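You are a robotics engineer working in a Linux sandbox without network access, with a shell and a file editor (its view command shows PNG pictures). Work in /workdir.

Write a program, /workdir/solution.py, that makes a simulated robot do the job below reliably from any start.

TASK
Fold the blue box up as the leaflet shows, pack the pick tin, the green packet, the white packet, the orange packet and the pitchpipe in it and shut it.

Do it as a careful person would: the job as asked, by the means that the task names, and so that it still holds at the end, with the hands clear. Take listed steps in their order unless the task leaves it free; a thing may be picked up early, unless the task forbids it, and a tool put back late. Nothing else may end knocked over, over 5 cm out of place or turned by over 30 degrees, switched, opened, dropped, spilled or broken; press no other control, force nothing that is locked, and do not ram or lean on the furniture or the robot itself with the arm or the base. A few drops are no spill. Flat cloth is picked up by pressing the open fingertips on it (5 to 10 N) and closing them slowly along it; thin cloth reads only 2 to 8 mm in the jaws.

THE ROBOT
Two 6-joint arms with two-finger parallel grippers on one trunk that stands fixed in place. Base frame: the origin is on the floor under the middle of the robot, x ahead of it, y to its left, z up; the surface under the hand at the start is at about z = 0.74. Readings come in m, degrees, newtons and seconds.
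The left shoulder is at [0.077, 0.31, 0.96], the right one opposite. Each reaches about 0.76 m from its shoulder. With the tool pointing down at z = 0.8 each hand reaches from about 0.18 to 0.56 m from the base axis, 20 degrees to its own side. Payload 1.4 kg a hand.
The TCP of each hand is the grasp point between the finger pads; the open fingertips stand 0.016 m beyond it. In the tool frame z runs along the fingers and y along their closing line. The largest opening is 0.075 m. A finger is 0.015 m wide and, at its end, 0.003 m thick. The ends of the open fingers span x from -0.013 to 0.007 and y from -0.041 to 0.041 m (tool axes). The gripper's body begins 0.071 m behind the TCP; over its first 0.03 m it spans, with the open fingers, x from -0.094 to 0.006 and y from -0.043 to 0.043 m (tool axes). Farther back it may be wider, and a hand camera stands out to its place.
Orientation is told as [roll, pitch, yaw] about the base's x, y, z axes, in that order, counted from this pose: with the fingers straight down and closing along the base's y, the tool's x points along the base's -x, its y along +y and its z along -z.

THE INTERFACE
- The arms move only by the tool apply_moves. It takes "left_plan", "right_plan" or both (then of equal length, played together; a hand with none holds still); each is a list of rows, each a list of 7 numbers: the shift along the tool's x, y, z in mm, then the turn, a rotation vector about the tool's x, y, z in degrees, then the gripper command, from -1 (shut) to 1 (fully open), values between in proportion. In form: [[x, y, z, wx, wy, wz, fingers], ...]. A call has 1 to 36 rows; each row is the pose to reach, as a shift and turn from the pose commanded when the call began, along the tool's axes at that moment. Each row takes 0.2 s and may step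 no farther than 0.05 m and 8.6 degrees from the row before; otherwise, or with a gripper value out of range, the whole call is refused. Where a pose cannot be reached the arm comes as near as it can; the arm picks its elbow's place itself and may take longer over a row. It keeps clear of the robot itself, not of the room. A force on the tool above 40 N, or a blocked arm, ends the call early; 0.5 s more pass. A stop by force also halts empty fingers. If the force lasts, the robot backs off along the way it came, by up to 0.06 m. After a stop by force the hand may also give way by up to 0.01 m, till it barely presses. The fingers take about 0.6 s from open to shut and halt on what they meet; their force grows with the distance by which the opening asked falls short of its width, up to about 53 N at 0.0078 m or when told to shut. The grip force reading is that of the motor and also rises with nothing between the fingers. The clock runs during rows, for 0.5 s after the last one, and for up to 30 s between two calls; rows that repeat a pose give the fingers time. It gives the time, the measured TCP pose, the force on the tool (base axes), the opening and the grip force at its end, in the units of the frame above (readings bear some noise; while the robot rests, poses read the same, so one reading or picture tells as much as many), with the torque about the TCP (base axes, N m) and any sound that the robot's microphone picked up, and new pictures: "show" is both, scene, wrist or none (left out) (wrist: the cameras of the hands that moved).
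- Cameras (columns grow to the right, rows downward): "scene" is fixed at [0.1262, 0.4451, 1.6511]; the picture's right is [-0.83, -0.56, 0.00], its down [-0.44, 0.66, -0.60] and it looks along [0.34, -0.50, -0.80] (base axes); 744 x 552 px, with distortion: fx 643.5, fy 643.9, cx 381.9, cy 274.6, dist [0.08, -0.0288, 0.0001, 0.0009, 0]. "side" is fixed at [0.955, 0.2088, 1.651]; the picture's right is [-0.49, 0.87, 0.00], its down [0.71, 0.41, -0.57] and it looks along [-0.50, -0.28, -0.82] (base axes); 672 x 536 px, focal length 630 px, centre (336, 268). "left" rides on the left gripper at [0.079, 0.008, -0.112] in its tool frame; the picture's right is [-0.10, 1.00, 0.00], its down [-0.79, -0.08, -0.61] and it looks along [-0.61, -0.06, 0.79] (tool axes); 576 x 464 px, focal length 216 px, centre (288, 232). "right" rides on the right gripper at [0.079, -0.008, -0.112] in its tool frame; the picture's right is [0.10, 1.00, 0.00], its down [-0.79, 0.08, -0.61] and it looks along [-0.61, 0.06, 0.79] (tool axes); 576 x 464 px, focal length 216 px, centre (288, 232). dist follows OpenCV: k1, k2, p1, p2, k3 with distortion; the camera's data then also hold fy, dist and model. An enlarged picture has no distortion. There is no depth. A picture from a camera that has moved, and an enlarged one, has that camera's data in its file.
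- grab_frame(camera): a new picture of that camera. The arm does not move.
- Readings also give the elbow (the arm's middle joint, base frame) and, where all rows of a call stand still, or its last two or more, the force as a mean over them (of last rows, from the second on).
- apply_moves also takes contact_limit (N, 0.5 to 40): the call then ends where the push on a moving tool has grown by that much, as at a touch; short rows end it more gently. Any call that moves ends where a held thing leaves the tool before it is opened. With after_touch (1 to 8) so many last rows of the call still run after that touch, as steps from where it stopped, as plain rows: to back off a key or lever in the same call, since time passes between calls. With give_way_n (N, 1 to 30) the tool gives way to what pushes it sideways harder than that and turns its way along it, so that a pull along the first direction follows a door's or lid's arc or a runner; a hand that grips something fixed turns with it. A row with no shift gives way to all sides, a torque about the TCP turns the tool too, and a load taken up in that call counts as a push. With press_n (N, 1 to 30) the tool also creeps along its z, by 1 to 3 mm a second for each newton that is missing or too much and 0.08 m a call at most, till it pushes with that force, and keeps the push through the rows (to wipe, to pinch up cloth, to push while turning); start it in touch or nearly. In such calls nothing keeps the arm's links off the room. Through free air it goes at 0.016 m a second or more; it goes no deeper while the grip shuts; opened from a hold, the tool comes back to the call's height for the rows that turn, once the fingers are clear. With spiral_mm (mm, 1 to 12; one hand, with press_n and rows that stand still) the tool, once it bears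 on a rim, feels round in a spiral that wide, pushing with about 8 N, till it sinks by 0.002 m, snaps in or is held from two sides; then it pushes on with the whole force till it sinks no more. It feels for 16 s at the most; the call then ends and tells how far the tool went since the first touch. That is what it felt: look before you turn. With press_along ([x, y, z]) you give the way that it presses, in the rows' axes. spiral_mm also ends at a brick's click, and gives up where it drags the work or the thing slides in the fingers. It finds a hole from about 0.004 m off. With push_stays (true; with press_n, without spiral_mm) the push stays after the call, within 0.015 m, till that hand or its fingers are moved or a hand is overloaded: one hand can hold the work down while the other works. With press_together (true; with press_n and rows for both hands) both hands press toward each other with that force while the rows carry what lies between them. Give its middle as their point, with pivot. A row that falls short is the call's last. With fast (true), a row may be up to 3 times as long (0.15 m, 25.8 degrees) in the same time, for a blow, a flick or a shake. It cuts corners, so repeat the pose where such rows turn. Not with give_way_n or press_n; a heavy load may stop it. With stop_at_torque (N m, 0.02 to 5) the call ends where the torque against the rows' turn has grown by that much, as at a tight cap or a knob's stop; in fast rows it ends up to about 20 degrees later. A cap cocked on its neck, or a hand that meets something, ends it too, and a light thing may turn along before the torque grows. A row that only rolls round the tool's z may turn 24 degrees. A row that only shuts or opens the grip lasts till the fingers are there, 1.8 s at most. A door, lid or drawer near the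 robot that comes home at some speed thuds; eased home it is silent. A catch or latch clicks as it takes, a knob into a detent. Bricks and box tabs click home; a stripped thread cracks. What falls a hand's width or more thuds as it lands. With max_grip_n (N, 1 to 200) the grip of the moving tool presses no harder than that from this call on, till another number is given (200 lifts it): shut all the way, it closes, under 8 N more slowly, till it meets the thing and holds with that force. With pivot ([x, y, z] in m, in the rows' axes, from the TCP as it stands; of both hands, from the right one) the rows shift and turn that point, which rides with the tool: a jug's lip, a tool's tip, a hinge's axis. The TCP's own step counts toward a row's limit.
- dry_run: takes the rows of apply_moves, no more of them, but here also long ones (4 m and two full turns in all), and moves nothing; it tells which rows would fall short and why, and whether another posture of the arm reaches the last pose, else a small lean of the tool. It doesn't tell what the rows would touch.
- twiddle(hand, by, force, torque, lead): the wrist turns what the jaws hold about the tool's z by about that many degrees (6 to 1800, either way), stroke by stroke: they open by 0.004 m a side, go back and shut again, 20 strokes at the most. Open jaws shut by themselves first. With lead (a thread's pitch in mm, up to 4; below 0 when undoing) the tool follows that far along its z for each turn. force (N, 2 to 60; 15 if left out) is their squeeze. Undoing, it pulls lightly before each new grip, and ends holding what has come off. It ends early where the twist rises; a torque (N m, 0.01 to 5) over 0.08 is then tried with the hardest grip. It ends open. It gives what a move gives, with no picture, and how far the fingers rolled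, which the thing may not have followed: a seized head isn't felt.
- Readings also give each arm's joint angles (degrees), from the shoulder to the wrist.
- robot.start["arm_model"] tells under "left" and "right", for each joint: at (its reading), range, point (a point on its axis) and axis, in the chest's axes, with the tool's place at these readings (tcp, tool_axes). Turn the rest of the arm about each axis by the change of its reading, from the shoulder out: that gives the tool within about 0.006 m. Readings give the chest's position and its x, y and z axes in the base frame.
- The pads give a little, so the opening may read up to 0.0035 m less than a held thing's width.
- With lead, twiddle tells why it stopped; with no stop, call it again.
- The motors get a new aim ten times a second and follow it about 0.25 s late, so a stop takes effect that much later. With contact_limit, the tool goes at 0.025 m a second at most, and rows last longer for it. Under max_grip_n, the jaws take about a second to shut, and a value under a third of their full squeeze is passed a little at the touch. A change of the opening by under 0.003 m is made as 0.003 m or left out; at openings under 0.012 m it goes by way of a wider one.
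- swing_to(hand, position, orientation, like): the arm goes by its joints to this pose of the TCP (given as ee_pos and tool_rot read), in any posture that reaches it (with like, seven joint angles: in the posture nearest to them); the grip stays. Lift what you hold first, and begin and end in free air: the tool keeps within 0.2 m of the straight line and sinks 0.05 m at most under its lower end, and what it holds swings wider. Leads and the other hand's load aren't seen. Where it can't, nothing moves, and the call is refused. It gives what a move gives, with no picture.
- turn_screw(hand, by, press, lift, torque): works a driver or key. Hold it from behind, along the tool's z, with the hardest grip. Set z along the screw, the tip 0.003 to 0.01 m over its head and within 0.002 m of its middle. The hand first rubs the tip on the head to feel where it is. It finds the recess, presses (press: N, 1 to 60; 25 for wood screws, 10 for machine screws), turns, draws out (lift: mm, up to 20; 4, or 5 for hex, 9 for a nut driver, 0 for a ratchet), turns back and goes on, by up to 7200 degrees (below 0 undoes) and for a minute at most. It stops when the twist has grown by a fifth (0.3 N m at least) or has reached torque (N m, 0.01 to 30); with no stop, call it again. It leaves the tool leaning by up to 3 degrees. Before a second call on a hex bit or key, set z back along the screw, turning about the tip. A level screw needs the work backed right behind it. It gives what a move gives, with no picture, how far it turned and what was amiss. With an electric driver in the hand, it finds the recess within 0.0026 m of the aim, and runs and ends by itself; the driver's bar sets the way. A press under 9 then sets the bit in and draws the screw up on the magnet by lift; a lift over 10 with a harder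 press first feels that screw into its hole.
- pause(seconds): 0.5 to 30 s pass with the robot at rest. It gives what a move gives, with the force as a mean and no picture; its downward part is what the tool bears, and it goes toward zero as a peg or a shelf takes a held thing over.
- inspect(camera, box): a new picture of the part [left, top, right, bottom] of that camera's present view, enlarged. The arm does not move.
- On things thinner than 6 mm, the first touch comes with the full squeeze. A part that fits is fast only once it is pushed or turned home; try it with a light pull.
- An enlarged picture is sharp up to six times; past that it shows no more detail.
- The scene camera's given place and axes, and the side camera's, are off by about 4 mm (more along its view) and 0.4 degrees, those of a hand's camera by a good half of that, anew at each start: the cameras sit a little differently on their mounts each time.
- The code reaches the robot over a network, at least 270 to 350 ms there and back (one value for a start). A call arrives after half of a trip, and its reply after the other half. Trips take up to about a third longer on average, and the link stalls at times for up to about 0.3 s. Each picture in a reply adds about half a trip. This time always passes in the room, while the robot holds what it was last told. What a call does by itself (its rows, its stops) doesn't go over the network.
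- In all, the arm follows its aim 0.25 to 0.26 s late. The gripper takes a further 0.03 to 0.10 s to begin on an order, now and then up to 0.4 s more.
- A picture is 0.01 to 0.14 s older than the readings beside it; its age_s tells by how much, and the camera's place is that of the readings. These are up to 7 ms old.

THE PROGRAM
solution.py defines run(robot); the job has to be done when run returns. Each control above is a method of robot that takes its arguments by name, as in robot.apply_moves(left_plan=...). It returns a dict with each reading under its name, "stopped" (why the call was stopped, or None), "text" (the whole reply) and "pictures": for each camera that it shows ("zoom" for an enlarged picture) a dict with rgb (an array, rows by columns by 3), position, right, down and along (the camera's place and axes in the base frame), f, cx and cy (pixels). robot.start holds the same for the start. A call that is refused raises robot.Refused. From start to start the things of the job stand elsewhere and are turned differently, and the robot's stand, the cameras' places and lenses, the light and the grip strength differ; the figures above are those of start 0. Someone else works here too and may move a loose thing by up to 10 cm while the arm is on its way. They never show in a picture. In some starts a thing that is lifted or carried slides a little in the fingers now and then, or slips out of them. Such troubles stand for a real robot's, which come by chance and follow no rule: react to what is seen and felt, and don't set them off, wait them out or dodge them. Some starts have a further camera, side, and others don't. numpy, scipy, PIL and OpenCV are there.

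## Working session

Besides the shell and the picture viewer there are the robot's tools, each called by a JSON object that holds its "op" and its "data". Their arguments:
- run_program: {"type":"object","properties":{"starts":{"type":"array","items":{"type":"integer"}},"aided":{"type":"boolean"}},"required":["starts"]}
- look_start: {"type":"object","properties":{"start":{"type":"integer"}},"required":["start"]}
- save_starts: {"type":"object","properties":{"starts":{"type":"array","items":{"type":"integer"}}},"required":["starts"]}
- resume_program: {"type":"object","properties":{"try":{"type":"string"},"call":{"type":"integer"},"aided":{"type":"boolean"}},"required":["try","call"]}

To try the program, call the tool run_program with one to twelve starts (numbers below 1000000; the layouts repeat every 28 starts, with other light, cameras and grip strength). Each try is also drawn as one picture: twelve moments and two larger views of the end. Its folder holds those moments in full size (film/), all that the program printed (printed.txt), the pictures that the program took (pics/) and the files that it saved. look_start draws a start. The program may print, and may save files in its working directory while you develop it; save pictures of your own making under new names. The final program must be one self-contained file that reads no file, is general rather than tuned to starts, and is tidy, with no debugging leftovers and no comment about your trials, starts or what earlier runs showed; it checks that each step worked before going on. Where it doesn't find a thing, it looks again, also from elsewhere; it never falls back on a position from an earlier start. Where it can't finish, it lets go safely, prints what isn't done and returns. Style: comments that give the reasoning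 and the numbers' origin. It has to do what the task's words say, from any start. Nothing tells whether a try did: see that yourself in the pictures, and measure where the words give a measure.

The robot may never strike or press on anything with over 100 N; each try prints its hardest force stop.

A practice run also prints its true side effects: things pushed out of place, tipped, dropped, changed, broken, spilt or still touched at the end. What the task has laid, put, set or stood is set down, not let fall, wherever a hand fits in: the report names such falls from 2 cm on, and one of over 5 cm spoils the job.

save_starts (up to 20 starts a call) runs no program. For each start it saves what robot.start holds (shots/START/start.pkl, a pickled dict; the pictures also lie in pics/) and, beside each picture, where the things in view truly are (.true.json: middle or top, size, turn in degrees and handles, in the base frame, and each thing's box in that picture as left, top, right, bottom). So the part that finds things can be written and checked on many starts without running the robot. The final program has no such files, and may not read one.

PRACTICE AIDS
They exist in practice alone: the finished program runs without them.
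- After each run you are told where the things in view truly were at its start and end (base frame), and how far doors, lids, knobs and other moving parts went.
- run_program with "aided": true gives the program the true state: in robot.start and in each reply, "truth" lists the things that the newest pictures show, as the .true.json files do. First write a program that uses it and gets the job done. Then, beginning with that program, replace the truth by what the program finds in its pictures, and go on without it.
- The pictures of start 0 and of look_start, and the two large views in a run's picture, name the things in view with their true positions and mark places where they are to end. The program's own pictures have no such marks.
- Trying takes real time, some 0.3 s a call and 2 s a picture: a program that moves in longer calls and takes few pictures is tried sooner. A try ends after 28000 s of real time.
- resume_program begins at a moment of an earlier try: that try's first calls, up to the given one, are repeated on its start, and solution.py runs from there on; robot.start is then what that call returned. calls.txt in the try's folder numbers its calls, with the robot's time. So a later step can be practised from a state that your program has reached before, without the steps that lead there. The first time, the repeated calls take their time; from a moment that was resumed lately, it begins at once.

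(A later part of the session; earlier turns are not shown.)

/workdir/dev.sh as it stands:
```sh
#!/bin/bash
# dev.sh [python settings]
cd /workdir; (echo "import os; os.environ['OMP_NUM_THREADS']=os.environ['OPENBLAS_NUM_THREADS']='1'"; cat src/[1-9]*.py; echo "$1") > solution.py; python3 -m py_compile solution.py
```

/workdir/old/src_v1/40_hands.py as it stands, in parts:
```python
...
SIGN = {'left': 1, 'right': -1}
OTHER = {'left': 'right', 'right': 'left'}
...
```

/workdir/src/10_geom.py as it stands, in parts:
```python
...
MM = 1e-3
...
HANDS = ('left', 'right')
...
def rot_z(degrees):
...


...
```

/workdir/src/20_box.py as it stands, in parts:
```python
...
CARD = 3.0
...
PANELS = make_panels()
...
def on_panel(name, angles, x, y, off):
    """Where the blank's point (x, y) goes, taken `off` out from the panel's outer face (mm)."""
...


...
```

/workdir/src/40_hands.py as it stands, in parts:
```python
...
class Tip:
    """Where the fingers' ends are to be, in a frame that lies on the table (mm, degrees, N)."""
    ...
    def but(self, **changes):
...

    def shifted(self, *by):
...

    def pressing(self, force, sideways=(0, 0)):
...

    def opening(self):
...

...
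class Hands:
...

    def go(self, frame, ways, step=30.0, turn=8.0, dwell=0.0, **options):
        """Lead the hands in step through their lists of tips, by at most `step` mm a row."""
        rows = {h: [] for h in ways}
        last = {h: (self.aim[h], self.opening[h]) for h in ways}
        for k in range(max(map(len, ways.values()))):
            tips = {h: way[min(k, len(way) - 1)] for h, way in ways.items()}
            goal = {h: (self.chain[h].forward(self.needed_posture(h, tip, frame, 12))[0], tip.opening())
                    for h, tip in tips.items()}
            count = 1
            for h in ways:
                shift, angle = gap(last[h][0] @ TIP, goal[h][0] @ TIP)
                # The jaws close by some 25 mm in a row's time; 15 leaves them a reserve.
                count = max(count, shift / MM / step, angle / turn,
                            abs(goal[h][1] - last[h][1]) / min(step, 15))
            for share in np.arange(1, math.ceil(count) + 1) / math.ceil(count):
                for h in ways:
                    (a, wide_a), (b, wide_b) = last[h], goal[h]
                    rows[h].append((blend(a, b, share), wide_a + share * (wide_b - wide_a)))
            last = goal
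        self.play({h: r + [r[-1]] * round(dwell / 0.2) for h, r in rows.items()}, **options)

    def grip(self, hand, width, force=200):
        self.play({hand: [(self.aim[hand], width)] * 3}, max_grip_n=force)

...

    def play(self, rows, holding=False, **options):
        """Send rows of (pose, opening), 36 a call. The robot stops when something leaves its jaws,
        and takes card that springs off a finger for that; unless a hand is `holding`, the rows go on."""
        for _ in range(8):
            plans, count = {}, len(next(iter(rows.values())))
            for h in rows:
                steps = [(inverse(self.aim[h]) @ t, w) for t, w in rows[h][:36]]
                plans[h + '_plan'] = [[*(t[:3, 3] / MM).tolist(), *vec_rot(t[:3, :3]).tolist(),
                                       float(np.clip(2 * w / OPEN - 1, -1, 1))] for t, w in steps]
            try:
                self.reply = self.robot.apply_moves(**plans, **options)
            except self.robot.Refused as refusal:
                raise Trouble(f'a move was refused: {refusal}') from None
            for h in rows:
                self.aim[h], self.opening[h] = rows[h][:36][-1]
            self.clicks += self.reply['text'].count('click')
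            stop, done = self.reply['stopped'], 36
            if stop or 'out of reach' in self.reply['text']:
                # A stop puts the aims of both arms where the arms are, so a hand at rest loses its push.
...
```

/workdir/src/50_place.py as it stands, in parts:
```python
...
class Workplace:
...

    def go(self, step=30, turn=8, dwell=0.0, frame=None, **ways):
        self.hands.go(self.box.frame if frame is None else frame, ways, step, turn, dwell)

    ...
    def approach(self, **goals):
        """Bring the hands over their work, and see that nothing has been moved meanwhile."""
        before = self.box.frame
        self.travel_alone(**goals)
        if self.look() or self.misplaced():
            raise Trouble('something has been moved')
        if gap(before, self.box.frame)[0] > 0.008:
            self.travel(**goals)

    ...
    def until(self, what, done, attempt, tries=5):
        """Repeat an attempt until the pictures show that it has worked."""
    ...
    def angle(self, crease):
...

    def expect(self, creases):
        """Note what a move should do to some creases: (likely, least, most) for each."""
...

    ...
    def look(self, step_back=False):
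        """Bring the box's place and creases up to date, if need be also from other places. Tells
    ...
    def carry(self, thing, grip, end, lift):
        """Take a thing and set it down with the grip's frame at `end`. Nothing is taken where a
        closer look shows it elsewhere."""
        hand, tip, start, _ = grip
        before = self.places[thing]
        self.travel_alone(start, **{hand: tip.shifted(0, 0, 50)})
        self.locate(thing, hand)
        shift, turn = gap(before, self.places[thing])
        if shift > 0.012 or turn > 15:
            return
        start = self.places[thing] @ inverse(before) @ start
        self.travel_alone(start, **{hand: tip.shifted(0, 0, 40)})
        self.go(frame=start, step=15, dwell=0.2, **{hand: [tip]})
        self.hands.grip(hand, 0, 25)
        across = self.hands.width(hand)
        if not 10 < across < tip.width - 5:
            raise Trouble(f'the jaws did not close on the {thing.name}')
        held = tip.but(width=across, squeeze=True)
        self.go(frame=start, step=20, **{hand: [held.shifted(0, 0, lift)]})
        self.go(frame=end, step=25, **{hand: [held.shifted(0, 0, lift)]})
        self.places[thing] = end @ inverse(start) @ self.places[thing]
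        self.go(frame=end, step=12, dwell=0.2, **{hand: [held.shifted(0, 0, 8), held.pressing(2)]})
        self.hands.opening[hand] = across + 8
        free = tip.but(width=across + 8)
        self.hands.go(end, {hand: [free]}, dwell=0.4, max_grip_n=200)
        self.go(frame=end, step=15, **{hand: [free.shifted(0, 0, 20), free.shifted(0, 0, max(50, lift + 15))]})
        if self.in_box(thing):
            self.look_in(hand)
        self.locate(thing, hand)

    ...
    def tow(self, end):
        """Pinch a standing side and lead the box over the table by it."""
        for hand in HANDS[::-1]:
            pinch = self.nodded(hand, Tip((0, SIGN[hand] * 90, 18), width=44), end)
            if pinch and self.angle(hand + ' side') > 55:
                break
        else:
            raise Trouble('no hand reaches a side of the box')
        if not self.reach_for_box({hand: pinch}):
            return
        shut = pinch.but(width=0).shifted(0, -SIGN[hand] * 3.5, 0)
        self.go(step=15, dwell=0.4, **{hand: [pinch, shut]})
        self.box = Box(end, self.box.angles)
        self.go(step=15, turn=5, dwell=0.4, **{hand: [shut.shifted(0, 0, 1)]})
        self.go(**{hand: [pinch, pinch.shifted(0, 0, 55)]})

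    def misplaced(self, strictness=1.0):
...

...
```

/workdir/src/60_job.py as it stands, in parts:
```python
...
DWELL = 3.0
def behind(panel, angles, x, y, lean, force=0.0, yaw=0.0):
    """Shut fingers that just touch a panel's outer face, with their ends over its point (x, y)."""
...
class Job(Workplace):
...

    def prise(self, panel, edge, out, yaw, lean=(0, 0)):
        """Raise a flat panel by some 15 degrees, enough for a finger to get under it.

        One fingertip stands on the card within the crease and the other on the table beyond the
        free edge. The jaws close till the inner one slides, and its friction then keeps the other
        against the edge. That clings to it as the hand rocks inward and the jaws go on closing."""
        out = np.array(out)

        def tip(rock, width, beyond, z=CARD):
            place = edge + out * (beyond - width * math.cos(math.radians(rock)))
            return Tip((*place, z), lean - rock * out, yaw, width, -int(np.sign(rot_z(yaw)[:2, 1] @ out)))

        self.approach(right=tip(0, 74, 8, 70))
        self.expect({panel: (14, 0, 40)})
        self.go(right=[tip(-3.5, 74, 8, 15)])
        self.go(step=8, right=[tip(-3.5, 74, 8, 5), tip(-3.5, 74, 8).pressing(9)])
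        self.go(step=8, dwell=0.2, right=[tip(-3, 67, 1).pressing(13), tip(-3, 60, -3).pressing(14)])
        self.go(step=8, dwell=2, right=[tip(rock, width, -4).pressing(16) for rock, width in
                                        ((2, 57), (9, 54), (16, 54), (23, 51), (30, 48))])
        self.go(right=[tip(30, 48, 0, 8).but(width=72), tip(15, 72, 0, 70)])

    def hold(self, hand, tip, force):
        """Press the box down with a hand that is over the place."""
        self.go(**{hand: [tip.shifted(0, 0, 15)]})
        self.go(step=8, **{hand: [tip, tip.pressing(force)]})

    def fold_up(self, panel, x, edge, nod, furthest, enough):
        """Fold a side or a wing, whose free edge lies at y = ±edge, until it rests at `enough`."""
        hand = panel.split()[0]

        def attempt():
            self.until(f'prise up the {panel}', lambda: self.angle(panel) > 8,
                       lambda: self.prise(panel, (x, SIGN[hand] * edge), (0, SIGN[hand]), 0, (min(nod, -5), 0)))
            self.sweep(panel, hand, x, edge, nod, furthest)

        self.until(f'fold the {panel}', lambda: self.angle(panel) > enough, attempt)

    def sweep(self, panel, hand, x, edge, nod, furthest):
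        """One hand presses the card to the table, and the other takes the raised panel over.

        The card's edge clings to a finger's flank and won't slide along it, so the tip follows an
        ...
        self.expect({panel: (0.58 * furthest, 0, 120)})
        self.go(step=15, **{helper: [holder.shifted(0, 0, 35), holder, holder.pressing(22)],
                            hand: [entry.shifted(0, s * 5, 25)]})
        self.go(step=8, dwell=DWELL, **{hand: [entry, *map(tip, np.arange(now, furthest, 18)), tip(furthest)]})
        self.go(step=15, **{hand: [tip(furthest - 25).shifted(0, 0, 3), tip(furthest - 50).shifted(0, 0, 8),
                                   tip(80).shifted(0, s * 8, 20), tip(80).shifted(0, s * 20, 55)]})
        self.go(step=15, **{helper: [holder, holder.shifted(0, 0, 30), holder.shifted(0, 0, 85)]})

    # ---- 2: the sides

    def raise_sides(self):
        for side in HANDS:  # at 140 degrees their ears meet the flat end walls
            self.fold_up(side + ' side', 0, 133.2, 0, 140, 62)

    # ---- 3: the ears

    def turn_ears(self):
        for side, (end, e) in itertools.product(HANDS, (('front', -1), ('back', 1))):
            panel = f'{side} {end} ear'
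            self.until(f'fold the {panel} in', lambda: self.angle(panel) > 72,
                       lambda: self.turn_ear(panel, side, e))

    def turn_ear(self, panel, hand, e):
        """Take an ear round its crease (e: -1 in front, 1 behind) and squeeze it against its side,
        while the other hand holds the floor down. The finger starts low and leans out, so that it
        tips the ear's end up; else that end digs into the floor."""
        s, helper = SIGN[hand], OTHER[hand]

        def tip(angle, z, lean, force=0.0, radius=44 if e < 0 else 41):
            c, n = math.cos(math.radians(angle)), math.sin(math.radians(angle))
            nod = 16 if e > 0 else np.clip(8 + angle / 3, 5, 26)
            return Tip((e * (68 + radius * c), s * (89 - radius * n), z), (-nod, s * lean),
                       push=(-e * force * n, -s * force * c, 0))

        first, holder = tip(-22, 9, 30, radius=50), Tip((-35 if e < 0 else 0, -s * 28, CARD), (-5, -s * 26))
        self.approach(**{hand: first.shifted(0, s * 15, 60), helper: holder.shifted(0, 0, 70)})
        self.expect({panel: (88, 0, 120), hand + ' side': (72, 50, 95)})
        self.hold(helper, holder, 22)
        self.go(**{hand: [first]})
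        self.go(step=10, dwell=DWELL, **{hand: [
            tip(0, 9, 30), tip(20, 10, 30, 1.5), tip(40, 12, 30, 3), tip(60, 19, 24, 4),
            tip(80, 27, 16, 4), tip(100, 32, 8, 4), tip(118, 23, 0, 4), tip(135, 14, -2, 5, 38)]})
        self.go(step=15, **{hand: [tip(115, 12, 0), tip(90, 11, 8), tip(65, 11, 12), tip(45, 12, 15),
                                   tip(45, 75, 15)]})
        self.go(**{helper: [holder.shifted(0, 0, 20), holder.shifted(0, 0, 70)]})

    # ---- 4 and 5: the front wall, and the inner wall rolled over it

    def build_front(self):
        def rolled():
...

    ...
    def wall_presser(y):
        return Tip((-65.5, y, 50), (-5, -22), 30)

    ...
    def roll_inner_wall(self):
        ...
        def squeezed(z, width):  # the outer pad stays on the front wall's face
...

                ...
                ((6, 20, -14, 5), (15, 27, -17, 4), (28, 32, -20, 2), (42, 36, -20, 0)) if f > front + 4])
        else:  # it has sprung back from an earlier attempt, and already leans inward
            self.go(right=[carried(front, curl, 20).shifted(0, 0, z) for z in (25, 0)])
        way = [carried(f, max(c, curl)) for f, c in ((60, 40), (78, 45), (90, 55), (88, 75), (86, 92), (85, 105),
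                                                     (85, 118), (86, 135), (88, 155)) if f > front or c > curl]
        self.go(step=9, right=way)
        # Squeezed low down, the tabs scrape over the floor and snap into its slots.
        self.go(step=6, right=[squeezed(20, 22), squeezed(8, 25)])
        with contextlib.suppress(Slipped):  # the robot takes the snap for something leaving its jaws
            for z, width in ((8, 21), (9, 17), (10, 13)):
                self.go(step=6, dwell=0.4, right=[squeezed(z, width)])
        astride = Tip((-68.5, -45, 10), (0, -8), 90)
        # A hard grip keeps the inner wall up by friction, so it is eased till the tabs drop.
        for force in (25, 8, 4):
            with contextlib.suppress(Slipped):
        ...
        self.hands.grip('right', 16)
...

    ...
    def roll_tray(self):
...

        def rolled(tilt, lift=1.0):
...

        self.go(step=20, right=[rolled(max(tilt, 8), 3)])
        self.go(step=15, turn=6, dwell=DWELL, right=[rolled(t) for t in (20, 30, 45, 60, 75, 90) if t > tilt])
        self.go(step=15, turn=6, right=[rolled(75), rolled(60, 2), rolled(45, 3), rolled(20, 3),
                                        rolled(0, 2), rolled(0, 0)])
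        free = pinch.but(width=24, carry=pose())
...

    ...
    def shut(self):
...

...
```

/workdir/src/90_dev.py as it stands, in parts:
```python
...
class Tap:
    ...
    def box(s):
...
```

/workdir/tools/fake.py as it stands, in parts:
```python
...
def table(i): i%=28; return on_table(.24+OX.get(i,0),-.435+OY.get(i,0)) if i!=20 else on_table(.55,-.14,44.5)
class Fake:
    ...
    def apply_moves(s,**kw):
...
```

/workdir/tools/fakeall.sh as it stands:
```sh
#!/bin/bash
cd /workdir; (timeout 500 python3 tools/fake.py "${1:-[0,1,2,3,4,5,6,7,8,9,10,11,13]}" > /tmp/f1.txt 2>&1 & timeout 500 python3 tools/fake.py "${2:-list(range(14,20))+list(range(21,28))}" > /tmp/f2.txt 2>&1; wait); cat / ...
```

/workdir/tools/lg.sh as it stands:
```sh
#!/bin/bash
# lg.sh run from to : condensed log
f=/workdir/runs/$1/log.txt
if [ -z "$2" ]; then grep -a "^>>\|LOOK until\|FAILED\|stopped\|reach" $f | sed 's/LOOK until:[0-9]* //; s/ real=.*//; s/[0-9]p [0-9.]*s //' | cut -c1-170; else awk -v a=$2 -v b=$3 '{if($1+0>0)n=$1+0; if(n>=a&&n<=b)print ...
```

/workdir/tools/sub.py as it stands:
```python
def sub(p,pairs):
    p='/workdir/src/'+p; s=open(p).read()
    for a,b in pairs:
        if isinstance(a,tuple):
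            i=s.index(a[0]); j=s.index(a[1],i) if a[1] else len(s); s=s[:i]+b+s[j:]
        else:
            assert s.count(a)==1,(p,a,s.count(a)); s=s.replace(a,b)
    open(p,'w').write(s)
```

```bash
cd /workdir && python3 - <<'E'
import sys; sys.path.insert(0,'tools')
from sub import sub
sub('40_hands.py',[
("    def go(self, frame, ways, step=30.0, turn=8.0, dwell=0.0, **options):","    def go(self, frame, ways, step=30.0, turn=8.0, dwell=0.0, grip=None):"),
("""        self.play({h: r + [r[-1]] * round(dwell / 0.2) for h, r in rows.items()}, **options)
""","""        self.play({h: r + [r[-1]] * round(dwell / 0.2) for h, r in rows.items()}, grip,
                  holding=any(way[-1].squeeze for way in ways.values()))
"""),
("self.play({hand: [(self.aim[hand], width)] * 3}, max_grip_n=force)","self.play({hand: [(self.aim[hand], width)] * 3}, force)"),
("    def play(self, rows, holding=False, **options):","    def play(self, rows, grip=None, holding=False):"),
("""            plans, count = {}, len(next(iter(rows.values())))
""","""            plans, grip, count = {'max_grip_n': grip} if grip else {}, None, len(next(iter(rows.values())))
"""),
("self.robot.apply_moves(**plans, **options)","self.robot.apply_moves(**plans)"),
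])
sub('50_place.py',[
("""    def go(self, step=30, turn=8, dwell=0.0, frame=None, **ways):
        self.hands.go(self.box.frame if frame is None else frame, ways, step, turn, dwell)""",
"""    def go(self, step=30, turn=8, dwell=0.0, grip=None, frame=None, **ways):
        self.hands.go(self.box.frame if frame is None else frame, ways, step, turn, dwell, grip)"""),
("        if self.look() or self.misplaced():\n            raise","        if self.look() or self.misplaced(0.7):\n            raise"),
("self.hands.go(end, {hand: [free]}, dwell=0.4, max_grip_n=200)","self.go(frame=end, dwell=0.4, grip=200, **{hand: [free]})"),
("self.go(step=15, turn=5, dwell=0.4, **{hand: [shut.shifted(0, 0, 1)]})","self.go(step=15, turn=5, dwell=0.4, **{hand: [shut.but(squeeze=True).shifted(0, 0, 1)]})"),
])
sub('60_job.py',[
(("    def prise(self","    def hold(self"),'''    def prise(self, panel, edge, out, yaw):
        """Raise a flat panel by some 13 degrees, enough for a finger to get under it.

        One fingertip stands on the table beyond the free edge, and the other on the card within
        the crease. They squeeze about as hard as the inner one's friction bears, and the edge
        clings to the outer one as the hand rocks inward."""
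        out = np.array(out)

        def tip(rock, width, z=CARD):  # the jaws' middle stays where it came down
            return Tip((*(edge - out * (31 + width / 2)), z), -rock * out, yaw, width,
                       -int(np.sign(rot_z(yaw)[:2, 1] @ out)))

        self.approach(right=tip(0, 74, 70))
        self.expect({panel: (13, 0, 40)})
        self.go(right=[tip(-6, 74, 20)])
        self.go(step=8, right=[tip(-6, 74, 8), tip(-4, 74).pressing(18)])
        self.hands.grip('right', 0, 15)
        width = self.hands.width('right')
        with contextlib.suppress(Slipped):
            if width > 36:  # else the finger has slid over the edge
                self.go(turn=4, dwell=2, right=[tip(rock, width).but(squeeze=True).pressing(20) for rock in (-2, 33)])
        self.hands.opening['right'] = width = self.hands.width('right')
        rock = math.degrees(math.asin(-self.hands.tip('right')[:3, 2] @ self.box.frame[:3, :2] @ -out))
        self.go(dwell=0.4, grip=200, right=[tip(rock, width, 10).but(width=72)])
        self.go(right=[tip(rock / 2, 72, 70)])

'''),
(("    def fold_up(self","    # ---- 2: the sides"),'''    def sweep(self, panel, x, edge, nod, furthest, hardest):
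        """One hand presses the card to the table, and the other takes a side or a wing over, whose
        free edge (at y = ±edge in the blank) is off the table.

        That edge clings to a finger's flank and won't slide along it, so the tip follows an arc
        that keeps the edge 10 mm up the flank. The crease's resistance grows with its angle."""
        hand = panel.split()[0]
        s, helper = SIGN[hand], OTHER[hand]

        def tip(angle):
            lean = np.interp(angle, (45, 85, 135, 160), (26, 23, 12, 10))
            below = 10 * math.sin(math.radians(min(90, lean + angle)))
            force = np.interp(angle, (0, furthest - 15, furthest), (0, 8.5, hardest))
            touch = behind(panel, {panel: angle}, x, s * (edge - below), (nod, s * lean), force)
            return touch.but(place=np.maximum(touch.place, (-np.inf, -np.inf, 4)))

        # A wing is off the table while the lid is. It turns about the finger as the lid goes down.
        crease, rim = abs(PANELS[panel].point[1]) / MM, on_panel(panel, self.box.angles, x, s * edge, 0)
        now = max(self.angle(panel), math.degrees(math.asin(np.clip(rim[2] / (edge - crease), 0, 0.6))))
        under = tip(now).shifted(0, rim[1] - on_panel(panel, {panel: now}, x, s * edge, 0)[1], 0)
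        holder = Tip((x, -s * 12, CARD), (nod - 4, -s * 27))
        self.approach(**{hand: under.shifted(0, s * 22, 75), helper: holder.shifted(0, 0, 80)})
        self.expect({panel: (0.58 * furthest, 0, 120)})
        self.go(step=15, **{hand: [under.shifted(0, s * 17, 25), under.shifted(0, s * 12, 0)],
                            helper: [holder.shifted(0, 0, 35)]})
        self.go(step=8, **{hand: [under.shifted(0, s * 12 * (panel in LYING), 0), *[under.shifted(0, s * 12, 0) if panel in LYING else tip(now)] * 2],
                           helper: [holder.shifted(0, 0, 35 * (panel not in LYING) or 12), holder, holder.pressing(22)]})
        self.go(step=8, dwell=DWELL, **{hand: [*map(tip, np.arange(now, furthest - 20, 18)),
                                               tip(furthest - 15), tip(furthest)]})
        self.go(step=15, **{hand: [tip(furthest - 25).shifted(0, 0, 3), tip(furthest - 50).shifted(0, 0, 8),
                                   tip(80).shifted(0, s * 8, 20), tip(80).shifted(0, s * 20, 55)]})
        self.go(step=15, **{helper: [holder, holder.shifted(0, 0, 30), holder.shifted(0, 0, 85)]})

'''),
])
E
echo
```

```text
(no output)
```

```bash
cd /workdir && python3 - <<'E'
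import sys; sys.path.insert(0,'tools')
from sub import sub
sub('40_hands.py',[
("dwell=0.0, grip=None):","dwell=0.0, grip=None, holding=False):"),
("""for h, r in rows.items()}, grip,
                  holding=any(way[-1].squeeze for way in ways.values()))
""","""for h, r in rows.items()}, grip, holding)
"""),
])
sub('50_place.py',[
("""grip=None, frame=None, **ways):
        self.hands.go(self.box.frame if frame is None else frame, ways, step, turn, dwell, grip)""",
"""grip=None, holding=False, frame=None, **ways):
        self.hands.go(self.box.frame if frame is None else frame, ways, step, turn, dwell, grip, holding)"""),
("dwell=0.4, **{hand: [shut.but(squeeze=True).shifted(0, 0, 1)]})","dwell=0.4, holding=True, **{hand: [shut.shifted(0, 0, 1)]})"),
("self.go(frame=start, step=20, **{hand: [held","self.go(frame=start, step=20, holding=True, **{hand: [held"),
("self.go(frame=end, step=25, **{hand: [held","self.go(frame=end, step=25, holding=True, **{hand: [held"),
("self.go(frame=end, step=12, dwell=0.2, **{hand: [held","self.go(frame=end, step=12, dwell=0.2, holding=True, **{hand: [held"),
])
sub('60_job.py',[
(("        with contextlib.suppress(Slipped):\n            if width > 36","    def hold(self"),'''        rock = 33 if width > 34 else 0  # else the finger has slid over the edge
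        self.go(turn=4, dwell=2, right=[tip(r, width).but(squeeze=True).pressing(20) for r in (-2, rock)])
        self.hands.opening['right'] = self.hands.width('right')
        self.go(dwell=0.4, grip=200, right=[tip(rock, width, 10).but(width=72)])
        self.go(right=[tip(rock / 2, 72, 70)])

'''),
(("        # A wing is off the table while","        self.go(step=15, **{hand: [tip(furthest - 25)"),'''        # The wings are off the table while the lid is, which goes down once the finger is under one.
        rise = on_panel(PANELS[panel].parent, self.box.angles, x, 0, 0)[2]
        now = max(self.angle(panel), min(rise, 22))
        entry, holder = tip(now).shifted(0, s * 12, 0), Tip((x, -s * 12, CARD), (nod - 4, -s * 27))
        touch = holder.shifted(0, 0, rise) if rise > 4 else holder.pressing(22)
        self.approach(**{hand: entry.shifted(0, s * 10, 75), helper: holder.shifted(0, 0, 80)})
        self.expect({panel: (0.58 * furthest, 0, 120)})
        self.go(step=15, **{helper: [holder.shifted(0, 0, 40), holder.shifted(0, 0, rise), touch],
                            hand: [entry.shifted(0, s * 5, 25)]})
        angles = [now, *np.arange(now + 12, furthest - 20, 18), furthest - 15, furthest]
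        self.go(step=8, dwell=DWELL, **{hand: [entry, *map(tip, angles)],
                                        helper: [touch, touch, holder.pressing(22)]})
'''),
(("    def raise_sides(self):","    # ---- 3: the ears"),'''    def raise_sides(self):
        """Beyond 135 degrees the roots of a side's ears meet the floor, and it takes more force."""
        for side, s in SIGN.items():
            def attempt():
                self.until(f'prise up the {panel}', lambda: self.angle(panel) > 8,
                           lambda: self.prise(panel, (0, s * 133.2), (0, s), 0))
                self.sweep(panel, 0, 133.2, 0, 150, 22)

            panel = side + ' side'
            self.until(f'fold the {panel}', lambda: self.angle(panel) > 70, attempt)

'''),
("""                                   tip(45, 75, 15)]})
""","""                                   tip(45, 75, 15)]})
        if e > 0:  # the ears have pushed the side outward a little, so it is stood up again
            upright = behind(hand + ' side', {hand + ' side': 90}, 20, s * 124, (-12, s * 12), 3)
            self.go(step=15, dwell=1, **{hand: [upright.shifted(0, s * 25, 35), upright.shifted(0, s * 20, 0), upright]})
            self.go(step=15, **{hand: [upright.shifted(0, s * 18, 0), upright.shifted(0, s * 22, 40)]})
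"""),
("hand + ' side': (72, 50, 95)})","hand + ' side': (80, 50, 95)})"),
("return Tip((-65.5, y, 50), (-5, -22), 30)","return Tip((-66.5, y, 50), (6, -22))"),
("""        with contextlib.suppress(Slipped):  # the robot takes the snap for something leaving its jaws
            for z, width in ((8, 21), (9, 17), (10, 13)):
                self.go(step=6, dwell=0.4, right=[squeezed(z, width)])
""","""        for z, width in ((8, 21), (9, 17), (10, 13)):
            self.go(step=6, dwell=0.4, right=[squeezed(z, width)])
"""),
("""            with contextlib.suppress(Slipped):
                self.hands.go(self.box.frame, {'right': [astride]}, dwell=0.8, max_grip_n=force)
""","""            self.go(dwell=0.8, grip=force, right=[astride])
"""),
("self.go(step=20, right=[rolled(max(tilt, 8), 3)])","self.go(step=20, holding=True, right=[rolled(max(tilt, 8), 3)])"),
("self.go(step=15, turn=6, dwell=DWELL, right=[rolled(t) for t in (20, 30, 45, 60, 75, 90) if t > tilt])",
 "self.go(step=15, turn=6, dwell=DWELL, holding=True,\n                right=[rolled(t) for t in (20, 30, 45, 60, 75, 90) if t > tilt])"),
("""        self.go(step=15, turn=6, right=[rolled(75), rolled(60, 2), rolled(45, 3), rolled(20, 3),
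                                        rolled(0, 2), rolled(0, 0)])""","""        self.go(step=15, turn=6, holding=True,
                right=[rolled(75), rolled(60, 2), rolled(45, 3), rolled(20, 3), rolled(0, 2), rolled(0, 0)])"""),
("""        for side in HANDS:
            self.fold_up(side + ' wing', 192, 120.3, -24, 160, 86)
""","""        def attempt():
            if on_panel(panel, self.box.angles, 192, SIGN[side] * 120.3, 0)[2] < 6:
                self.prise(panel, (192, SIGN[side] * 120.3), (0, SIGN[side]), 0)
            else:
                self.sweep(panel, 192, 120.3, -24, 160, 10)

        for side in HANDS:
            panel = side + ' wing'
            self.until(f'fold the {panel}', lambda: self.angle(panel) > 86, attempt)
"""),
])
E
grep -n "suppress" src/*.py; sed -n 1,80p tools/fake.py
```

```text
src/40_hands.py:224:            with contextlib.suppress(self.robot.Refused):
src/50_place.py:76:            with contextlib.suppress(Trouble):
src/90_dev.py:5:np.set_printoptions(suppress=True,linewidth=200,precision=1); cv2.setNumThreads(1)
"""kinematic stand-in: runs the whole job with perfect sight; reports reach and clearance"""
exec(open('/workdir/tools/load.py').read().replace('[1-5]','[1-6]'))
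OX={2:.05,3:.05,23:.05,26:.05,1:-.05,9:-.05,14:-.05,17:-.05,27:-.05}
OY={**{i:-.05 for i in(1,2,9,11,14,15,25,26)},**{i:-.1 for i in (7,8,13,27)}}
def table(i): i%=28; return on_table(.24+OX.get(i,0),-.435+OY.get(i,0)) if i!=20 else on_table(.55,-.14,44.5)
class Fake:
    class Refused(Exception): pass
    def __init__(s,i):
        s.st=pickle.load(open(f'/workdir/shots/{i}/start.pkl','rb')); s.ch={h:Chain(s.st,h) for h in HANDS}
        s.T={h:read_pose(s.st,h) for h in HANDS}; s.q={h:np.array(s.st[h+'_joint angles'])[Chain.USED] for h in HANDS}; s.w={h:75 for h in HANDS}
        s.t=0; s.job=None; s.held={}; s.start=s.reply(); s.m={}; s.calls=0
    def reply(s):
        r=dict(s.st); r.update(stopped=None,text='click click',clock=s.t)
        for h in HANDS:
            r[h+'_ee_pos']=s.T[h][:3,3]; r[h+'_tool_rot']=Rotation.from_matrix(s.T[h][:3,:3]@TOOL_DOWN).as_euler('xyz',degrees=True)
            q=np.zeros(7); q[Chain.USED]=s.q[h]; r[h+'_joint angles']=q; r[h+'_grip_width']=max(s.w[h],s.held.get(h,0))*MM
        return r
    def note(s,k,v):
        f=sys._getframe(); names=[]
        while f: names.append(f.f_code.co_name); f=f.f_back
        names=[n for n in names if n not in('note','np2','check','apply_moves','play','go','<lambda>','until','attempt','<module>','main','hold','approach','grip','travel_alone')]
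        names+=['end','end']; key=(names[1]+'*' if names[0]=='travel' and names[1]!='travel' else names[2]+'*' if names[0]=='travel' else names[0],k)
        s.m[key]=min(s.m.get(key,999),v)
    def check(s):
        J=s.job
        if J is None or J.table is None: return
        B={h:J.hands.body(h,s.q[h],s.w[h]) for h in HANDS}; A=np.vstack(list(B.values())); l,r=B.values()
        s.note('hands',(cdist(l[:,:3],r[:,:3])-l[:,3:]-r[:,3]).min()*1000)
        s.note('beam',distances([BEAM],A).min()*1000+10)
        for n,b in zip(('wall','bench','brush','leaflet'),ROOM[1:]): s.note(n,distances([(J.table,*b)],A).min()*1000)
        s.note('table',distances([(J.table,*ROOM[0])],A[A[:,3]>0.0115]).min()*1000+5)
    def apply_moves(s,**kw):
        T0=dict(s.T); n=len(kw.get('left_plan') or kw['right_plan']); s.calls+=1
        for k in range(n):
            ch=False
            for h in HANDS:
                if h+'_plan' in kw:
                    r=kw[h+'_plan'][k]; T=T0[h]@pose(np.array(r[:3])*MM,rot_vec(r[3:6])); g=gap(T,s.T[h])
                    assert g[0]<0.05 and g[1]<8.6,g
                    s.T[h]=T; s.w[h]=(r[6]+1)*37.5; q0=s.q[h]; s.q[h],ok=s.ch[h].solve(T,s.q[h],0)
                    if not ok: s.note('joint '+h,-1)
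                    if 'max_grip_n' in kw: s.held[h]={15:66,200:0}.get(kw['max_grip_n'],getattr(s,'across',0))
                    ch|=g[0]>1e-5 or g[1]>1e-3
            if ch: s.check()
        s.t+=n*.2+.9
        return s.reply()
class FakeJob(Job):
    def look(s,step_back=False): s.doubts={}; s.nlooks=getattr(s,'nlooks',0)+1
    def locate(s,thing,hand): pass
    def carry(s,thing,grip,end,height): s.hands.robot.across=min(np.ptp(grip.rim[:,1])*1000,grip.tip.width-8); s.log.append(f'^{height}'); return super().carry(thing,grip,end,height)
    def shift_thing(s,thing,spots):
        if len(s.log)>22: raise Trouble('loop')
        a=s.places[thing]; ok=super().shift_thing(thing,spots); s.log.append(f'{thing.name[:2]}:{gap(a,s.places[thing])[0]*1000:.0f}' if ok else thing.name[:2]+':NO'); return ok
    def survey(s):
        s.hands.rise(1.04); s.hands.travel(np.eye(4), {'left': PARKED['left']}, [BEAM]); t=truth(s.i); s.log=[]
        s.table=table(s.i); b=t['blue box']; s.box=Box(on_table(*b['centre'][:2],b['yaw']+90),{})
        s.eyes.views=lambda h:[]; s.eyes.view=lambda h:None; s.eyes.feel=lambda *a:0; s.log.append(f'T{len(s.tour())}')
        s.places={th:on_table(*t[th.name]['centre'][:2],t[th.name]['yaw']) for th in THINGS}
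        tips = {h: Tip((-25, k * 62, CARD + 2), (-18, k * 16)) for h, k in SIGN.items()}; f=s.over_blank(); s.reach_for_box(tips,f); s.bear(f,tips,14); s.go(frame=f, **{h: [tip.shifted(0, 0, 60)] for h, tip in tips.items()})
_np=Hands.needed_posture
def np2(s,hand,tip,frame,ease):
    if ease==12 and s.posture(hand,tip,frame) is None: s.robot.note('ease '+hand,-next((e for e in (3,6,9,12) if s.posture(hand,tip,frame,e) is not None),99))
    return _np(s,hand,tip,frame,ease)
Hands.needed_posture=np2
import builtins
def print(*a):
    if a[0] not in SAID: builtins.print(*a,flush=True)
    if str(a[0]).startswith('Could not'): SAID.add(a[0])
SAID=set()
def main(i,lim=dict(hands=3,beam=5,wall=8,bench=8,brush=8,leaflet=8,table=8)):
    f=Fake(i); J=FakeJob(f); J.i=i; f.job=J; t0=time.time()
    for st in J.steps():
        try: st()
        except Trouble as e:
            print('  FAIL',st.__name__,e)
            break
    sys.stdout.reconfigure(line_buffering=True); print(i,OX.get(i,0),OY.get(i,0),f'{f.t:.0f}s {f.calls} calls {J.nlooks} looks cpu {time.time()-t0:.0f}',' '.join(J.log)[:150],'|',' '.join(f'{a}/{k}:{v:.0f}' for (a,k),v in f.m.items() if v<lim.get(k,-3)))
if __name__=='__main__':
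    for i in eval(sys.argv[1]): main(i)
```

```bash
cd /workdir && tools/fakeall.sh '[0,4]' '[2,7]' && ./dev.sh "STOP='fold_wings'"
```

```text
0 0 0 555s 207 6 T12 ^57 ^15 gr:171 ^57 ^15 wh:102 ^57 ^57 ^57 | prise/ease right:-6
4 0 0 563s 211 6 T12 ^15 pi:100 ^57 ^26 gr:215 ^57 ^57 ^57 ^57 | 
2 0.05 -0.05 622s 237 7 T8 ^15 pi:126 ^15 gr:45 ^15 wh:40 ^15 pi:100 ^57 ^57 ^15 wh:261 ^57 ^57 ^57 | sweep/ease left:-6
7 0 -0.1 617s 237 7 T12 ^15 pi:80 ^26 gr:200 ^26 wh:141 ^57 ^57 ^15 wh:261 ^57 ^15 or:161 ^57 ^57 | carry*/bench:5 carry/bench:5 carry/brush:6 sweep/ease left:-6
```

```bash
cd /workdir && python3 - <<'E'
import sys; sys.path.insert(0,'tools')
from sub import sub
sub('60_job.py',[
("def prise(self, panel, edge, out, yaw):","def prise(self, panel, edge, out, yaw=0, nod=0):"),
("z), -rock * out, yaw, width,","z), (nod, 0) - rock * out, yaw, width,"),
("self.prise(panel, (0, s * 133.2), (0, s), 0))","self.prise(panel, (0, s * 133.2), (0, s), nod=-4))"),
("(0, SIGN[side]), 0)\n","(0, SIGN[side]), nod=-24)\n"),
])
E
tools/fakeall.sh '[0]' '[3]' && ./dev.sh "STOP='fold_wings'"
```

```text
0 0 0 555s 207 6 T12 ^57 ^15 gr:171 ^57 ^15 wh:102 ^57 ^57 ^57 | 
3 0.05 0 585s 228 7 T12 ^15 wh:45 ^15 pi:122 ^57 ^57 ^15 wh:221 ^57 ^57 ^15 pi:301 ^57 | 
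```

{"op": "resume_program", "data": {"try": "070_start4", "call": 68, "aided": true}}

```text
start 4: the program ran to its end; ended at 675 s after 323 calls; force stops 6, the hardest at 48 N; side effects: none; picture: runs/074_start4/film.png
truly, at the start (base frame, m): blue box middle [0.386, -0.065, 0.741], turned -100.0 degrees; pick tin middle [0.33, 0.201, 0.748], turned -133.0 degrees; blue box inside top [0.388, -0.065, 0.743], turned -100.0 degrees; green packet middle [0.545, 0.166, 0.749], turned 96.0 degrees; white packet middle [0.426, 0.125, 0.748], turned -156.0 degrees; orange packet middle [0.357, -0.264, 0.75], turned 94.0 degrees; pitchpipe middle [0.432, -0.356, 0.748], turned 138.0 degrees; hand brush middle [0.405, 0.385, 0.889], turned -88.0 degrees; blue box right side middle [0.368, -0.173, 0.741], turned to 0.0 degrees (shut 90.0, open 0.0); blue box right front ear middle [0.272, -0.157, 0.741], turned to -0.0 degrees (shut 90.0, open 0.0); blue box right back ear middle [0.461, -0.189, 0.741], turned to 0.0 degrees (shut 90.0, open 0.0); blue box front wall middle [0.292, -0.049, 0.741], turned to -0.0 degrees (shut 90.0, open 0.0); blue box wall top middle [0.266, -0.044, 0.741], turned to -0.0 degrees (shut 90.0, open 0.0); blue box back wall middle [0.48, -0.081, 0.741], turned to -0.0 degrees (shut 90.0, open 0.0); blue box inner wall middle [0.24, -0.04, 0.741], turned to -0.0 degrees (shut 90.0, open 0.0); blue box right lid wing middle [0.555, -0.195, 0.741], turned to 0.0 degrees (shut 90.0, open 0.0)
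truly, at the end (base frame, m): blue box middle [0.44, -0.087, 0.741], turned -88.0 degrees; pick tin middle [0.33, 0.201, 0.748], turned -133.0 degrees; blue box inside top [0.442, -0.087, 0.743], turned -88.0 degrees; green packet middle [0.545, 0.166, 0.749], turned 96.0 degrees; white packet middle [0.426, 0.125, 0.748], turned -156.0 degrees; orange packet middle [0.357, -0.264, 0.75], turned 94.0 degrees; pitchpipe middle [0.432, -0.356, 0.748], turned 138.0 degrees; blue box inner wall middle [0.362, -0.09, 0.793], turned to 64.4 degrees (shut 90.0, open 0.0); blue box left side middle [0.437, -0.001, 0.765], turned to 89.4 degrees (shut 90.0, open 0.0); blue box wall top middle [0.34, -0.091, 0.782], turned to 43.6 degrees (shut 90.0, open 0.0); blue box right front ear middle [0.375, -0.148, 0.766], turned to 91.2 degrees (shut 90.0, open 0.0); blue box front wall middle [0.354, -0.09, 0.76], turned to 51.6 degrees (shut 90.0, open 0.0); blue box left back ear middle [0.508, -0.025, 0.765], turned to 87.0 degrees (shut 90.0, open 0.0); blue box left front ear middle [0.346, 0.015, 0.765], turned to -40.5 degrees (shut 90.0, open 0.0); blue box right side middle [0.443, -0.175, 0.765], turned to 87.5 degrees (shut 90.0, open 0.0); blue box right back ear middle [0.509, -0.146, 0.766], turned to 93.0 degrees (shut 90.0, open 0.0)
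truly, parts that move: blue box right side turns from 90 (shut) to 0 (open) degrees: 0 at the start, 0 to 153.7 on the way, 87.5 at the end; blue box right front ear turns from 90 (shut) to 0 (open) degrees: -0 at the start, -54.9 to 160.4 on the way, 91.2 at the end; blue box right back ear turns from 90 (shut) to 0 (open) degrees: 0 at the start, -54.9 to 165.5 on the way, 93 at the end; blue box front wall turns from 90 (shut) to 0 (open) degrees: -0 at the start, -0.7 to 90 on the way, 51.6 at the end; blue box wall top turns from 90 (shut) to 0 (open) degrees: -0 at the start, -0 to 80.4 on the way, 43.6 at the end; blue box back wall turns from 90 (shut) to 0 (open) degrees: -0 at the start, -0.9 to 0.3 on the way, 0 at the end; blue box inner wall turns from 90 (shut) to 0 (open) degrees: -0 at the start, -1.1 to 111 on the way, 64.4 at the end; blue box right lid wing turns from 90 (shut) to 0 (open) degrees: 0 at the start, 0 to 0 on the way, 0 at the end
NOT DONE build_front: could not lock the front wall
```

```bash
cd /workdir && tools/lg.sh 074_start4 69 215 210 | grep -a "ls:\|rs:\|fe:\|be:\|inner\|top\|>>\|stopped" | sed -E 's/the commanded pose.*//; s/\(the readings.*//'
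```

```text
76 prise:1531 r(1,91,6)w14F(-2,0,9) box(0,-2,1)-1/0 ls:17 
81 LOOK until:1119 3p 0.5s 627/618 e(-0,-2)0.5 ls:18(17)
88 sweep:1567 l(-2,49,18)w0F(2,5,10) r(-2,-14,-0)w0F(1,-1,23) box(-1,-1,1)0/0 ls:158 lbe:-68 lfe:-68 
89 sweep:1567 l(-2,49,18)w0F(2,4,11) r(-2,-14,-0)w0F(1,-1,23) box(-1,-1,1)0/0 lbe:-70 lfe:-70 
90 sweep:1569 l(0,117,90)w0F(-1,0,-2) r(-2,-14,-0)w0F(0,0,23) box(-1,-1,1)0/0 ls:89 lbe:-36 lfe:-36 
95 LOOK until:1119 4p 2.8s 893/787 e(-0,-0)0.3 ls:88(89) lfe:0(-36) lbe:0(-36)
99 LOOK prise:1524 3p 0.4s 717/657 e(-0,-1)0.4 lfe:0(-36) lbe:0(-36)
103 prise:1531 r(-6,-93,8)w11F(-3,-3,6) box(-2,-8,1)0/0 rs:13 
108 LOOK until:1119 3p 0.4s 677/627 e(0,-0)0.0 lfe:0(-36) lbe:0(-36) rs:12(13)
113 LOOK sweep:1562 4p 0.5s 907/807 e(-0,0)0.1 lfe:0(-36) lbe:0(-36)
115 sweep:1567 l(-3,15,-1)w0F(1,4,25) r(-3,-50,19)w0F(-1,-7,13) box(-0,0,1)0/0 rs:152 rfe:-47 rbe:-47 
116 sweep:1567 l(-3,15,-1)w0F(-1,4,25) r(-3,-49,19)w0F(1,-5,9) box(-0,0,1)0/0 rs:154 rfe:-55 rbe:-55 
117 sweep:1569 l(-3,14,-1)w0F(-1,4,25) r(-1,-118,89)w0F(0,1,-2) box(-0,0,1)0/0 rs:87 rfe:-26 rbe:-26 
122 LOOK until:1119 4p 2.8s 899/708 e(-0,-1)0.0 lfe:0(-36) lbe:0(-36) rs:86(87) rfe:0(-26) rbe:0(-26)
>> END raise_sides call 122 t=202 real=146 cpu=10
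127 LOOK turn_ear:1607 4p 0.5s 799/650 e(-1,-1)0.1 lfe:0(-36) lbe:0(-36) rfe:-0(-26) rbe:0(-26)
130 turn_ear:1610 l(-128,99,37)w0F(1,0,0) r(-37,-29,4)w0F(0,-1,3) box(3,-3,2)1/1 lfe:-11 ls:81 stopped in row 3 (left hand): the force on the tool passed its limit at 48 N 
>> Could not fold the left front ear in (stopped in row 3 (left hand): the force on the tool passed its limit at 48 N 
131 let_go:1105 l(-126,101,35)w16F(-1,1,0) r(-37,-30,4)w0F(0,0,2) box(3,-4,2)1/1 lfe:-16 ls:78 
132 let_go:1105 l(-126,100,35)w16F(-2,0,0) r(-36,-24,7)w16F(0,-1,6) box(3,-5,1)1/0 ls:81 
137 LOOK until:1119 4p 1.6s 846/695 e(-1,0)0.0 ls:81(81) lfe:76(-16) lbe:0(-36) rfe:-0(-26) rbe:0(-26)
138 turn_ear:1607 l(118,124,71)w0F(-8,2,1) r(-2,-31,70)w0F(-4,0,1) box(-1,0,2)0/0 lbe:-34 
142 LOOK turn_ear:1607 4p 0.5s 712/573 e(-1,1)-0.1 lfe:77(-16) lbe:0(-34) rfe:0(-26) rbe:0(-26)
146 turn_ear:1611 l(38,72,10)w0F(-1,1,-1) r(-6,-31,-1)w0F(1,-2,24) box(-4,3,1)2/0 lbe:156 ls:78 
147 turn_ear:1614 l(101,63,72)w0F(2,0,-2) r(-6,-31,-1)w0F(0,-2,24) box(-4,3,1)2/0 lbe:88 ls:76 
148 turn_ear:1618 l(21,90,42)w0F(-2,5,1) r(-6,-31,-1)w0F(1,-2,24) box(-4,3,1)2/0 ls:92 
149 turn_ear:1619 l(21,114,76)w0F(-1,2,-2) r(-6,-31,-1)w0F(1,-1,25) box(-4,3,1)2/0 ls:90 
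154 LOOK until:1119 4p 0.8s 934/806 e(-1,-0)-0.4 ls:89(90) lfe:82(-16) lbe:89(88) rfe:0(-26) rbe:0(-26)
>> 156 RESYNC left confirm_aim:994
160 LOOK turn_ear:1607 4p 0.4s 918/712 e(-1,-0)-0.4 lfe:80(-16) rfe:-0(-26) rbe:0(-26)
163 turn_ear:1610 l(-38,31,0)w0F(0,4,25) r(-114,-113,9)w0F(-1,-1,2) box(-1,-0,1)-0/0 rfe:-24 
164 turn_ear:1611 l(-38,30,0)w0F(-1,4,26) r(-36,-73,15)w0F(-1,-1,2) box(-1,-0,1)-0/0 rfe:160 rs:82 
165 turn_ear:1614 l(-38,30,0)w0F(0,4,26) r(-99,-61,72)w0F(0,0,-3) box(-1,-0,1)-0/0 rfe:91 rs:80 
170 LOOK until:1119 4p 0.8s 907/742 e(-1,0)-0.4 lfe:77(-16) rs:81(80) rfe:90(91) rbe:0(-26)
175 LOOK turn_ear:1607 4p 0.5s 917/766 e(-1,0)-0.3 lfe:82(-16) rbe:0(-26)
178 turn_ear:1610 l(-3,30,-1)w0F(-1,2,22) r(113,-110,9)w0F(-3,1,2) box(-1,0,1)-0/0 rbe:-22 
179 turn_ear:1611 l(-3,29,-1)w0F(-1,1,22) r(32,-74,9)w0F(3,2,0) box(-1,-1,1)-0/0 rbe:166 rs:79 
180 turn_ear:1614 l(-3,29,-1)w0F(-1,2,22) r(95,-62,69)w0F(0,0,-2) box(-1,-1,1)-0/0 rbe:94 rs:76 
181 turn_ear:1618 l(-3,29,-1)w0F(-2,2,22) r(19,-87,38)w0F(-4,-2,1) box(-1,-1,1)-0/0 rs:91 
182 turn_ear:1619 l(-3,29,-1)w0F(-1,2,21) r(19,-114,76)w0F(1,0,-1) box(-1,-1,1)-0/0 rs:88 
187 LOOK until:1119 4p 0.7s 935/815 e(-0,0)-0.1 lfe:85(-16) rs:87(88) rbe:96(94)
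>> END turn_ears call 187 t=315 real=296 cpu=16
191 LOOK reach_for_box:1392 3p 0.4s 697/616 e(-0,0)-0.1 lfe:87(-16)
192 tow:1447 r(-0,-90,16)w2F(-3,-1,1) box(-0,-5,2)-0/0 rs:91 
194 tow:1450 r(-2,-92,69)w44F(-2,-1,-2) box(-2,-6,2)-0/0 rs:88 
197 LOOK settle:1473 3p 0.4s 744/672 e(-0,-0)-0.6 lfe:87(-16)
201 LOOK prise:1524 3p 0.4s 746/690 e(0,-0)-0.6 lfe:87(-16)
204 prise:1528 r(-149,-51,1)w61F(2,2,10) box(-4,-0,2)-1/0 stopped in row 1 (right hand): the force on the tool passed its limit at 40 N 
>> Could not prise up the inner wall (stopped in row 1 (right hand): the force on the tool passed its limit at 40 N 
210 LOOK until:1119 3p 0.4s 804/742 e(-1,0)-0.5 inner:-1(0) lfe:87(-16)
214 LOOK prise:1524 3p 0.4s 754/679 e(-1,-0)-0.5 lfe:87(-16)
```

```bash
cd /workdir && tools/lg.sh 074_start4 72 76 150;  tools/lg.sh 074_start4 100 103 150; tools/lg.sh 074_start4 202 262 210 | grep -av "let_go\|rise\|LOOK prise" | sed -E 's/the commanded pose.*//; s/\(the readings.*//'
```

```text
72 LOOK prise:1524 3p 0.4s 608/598 e(0,-1)0.3
73 prise:1526 r(1,103,18)w74F(-6,-7,0) box(0,-1,2)0/0 
74 prise:1527 r(-3,102,0)w74F(5,-2,20) box(0,-1,2)0/0 
75 prise:1528 r(-2,105,-0)w61F(5,3,20) box(-0,1,1)-1/0 
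76 prise:1531 r(1,91,6)w14F(-2,0,9) box(0,-2,1)-1/0 ls:17 
100 prise:1526 r(-1,-103,17)w74F(2,0,0) box(-0,-1,1)0/0 
101 prise:1527 r(-2,-107,-0)w74F(0,4,23) box(-0,-1,1)0/0 
102 prise:1528 r(-3,-110,-1)w60F(3,1,21) box(-1,-7,1)0/0 
103 prise:1531 r(-6,-93,8)w11F(-3,-3,6) box(-2,-8,1)0/0 rs:13 
210 LOOK until:1119 3p 0.4s 804/742 e(-1,0)-0.5 inner:-1(0) lfe:87(-16)
223 LOOK until:1119 3p 0.4s 681/624 e(1,1)-0.0 inner:1(0) lfe:87(-16)
236 LOOK until:1119 3p 0.4s 695/624 e(-0,1)-0.4 inner:1(0) lfe:87(-16)
249 LOOK until:1119 3p 0.4s 688/630 e(0,1)-0.3 inner:0(0) lfe:87(-16)
262 LOOK until:1119 3p 0.4s 685/631 e(1,0)0.2 inner:0(0) lfe:87(-16)
```

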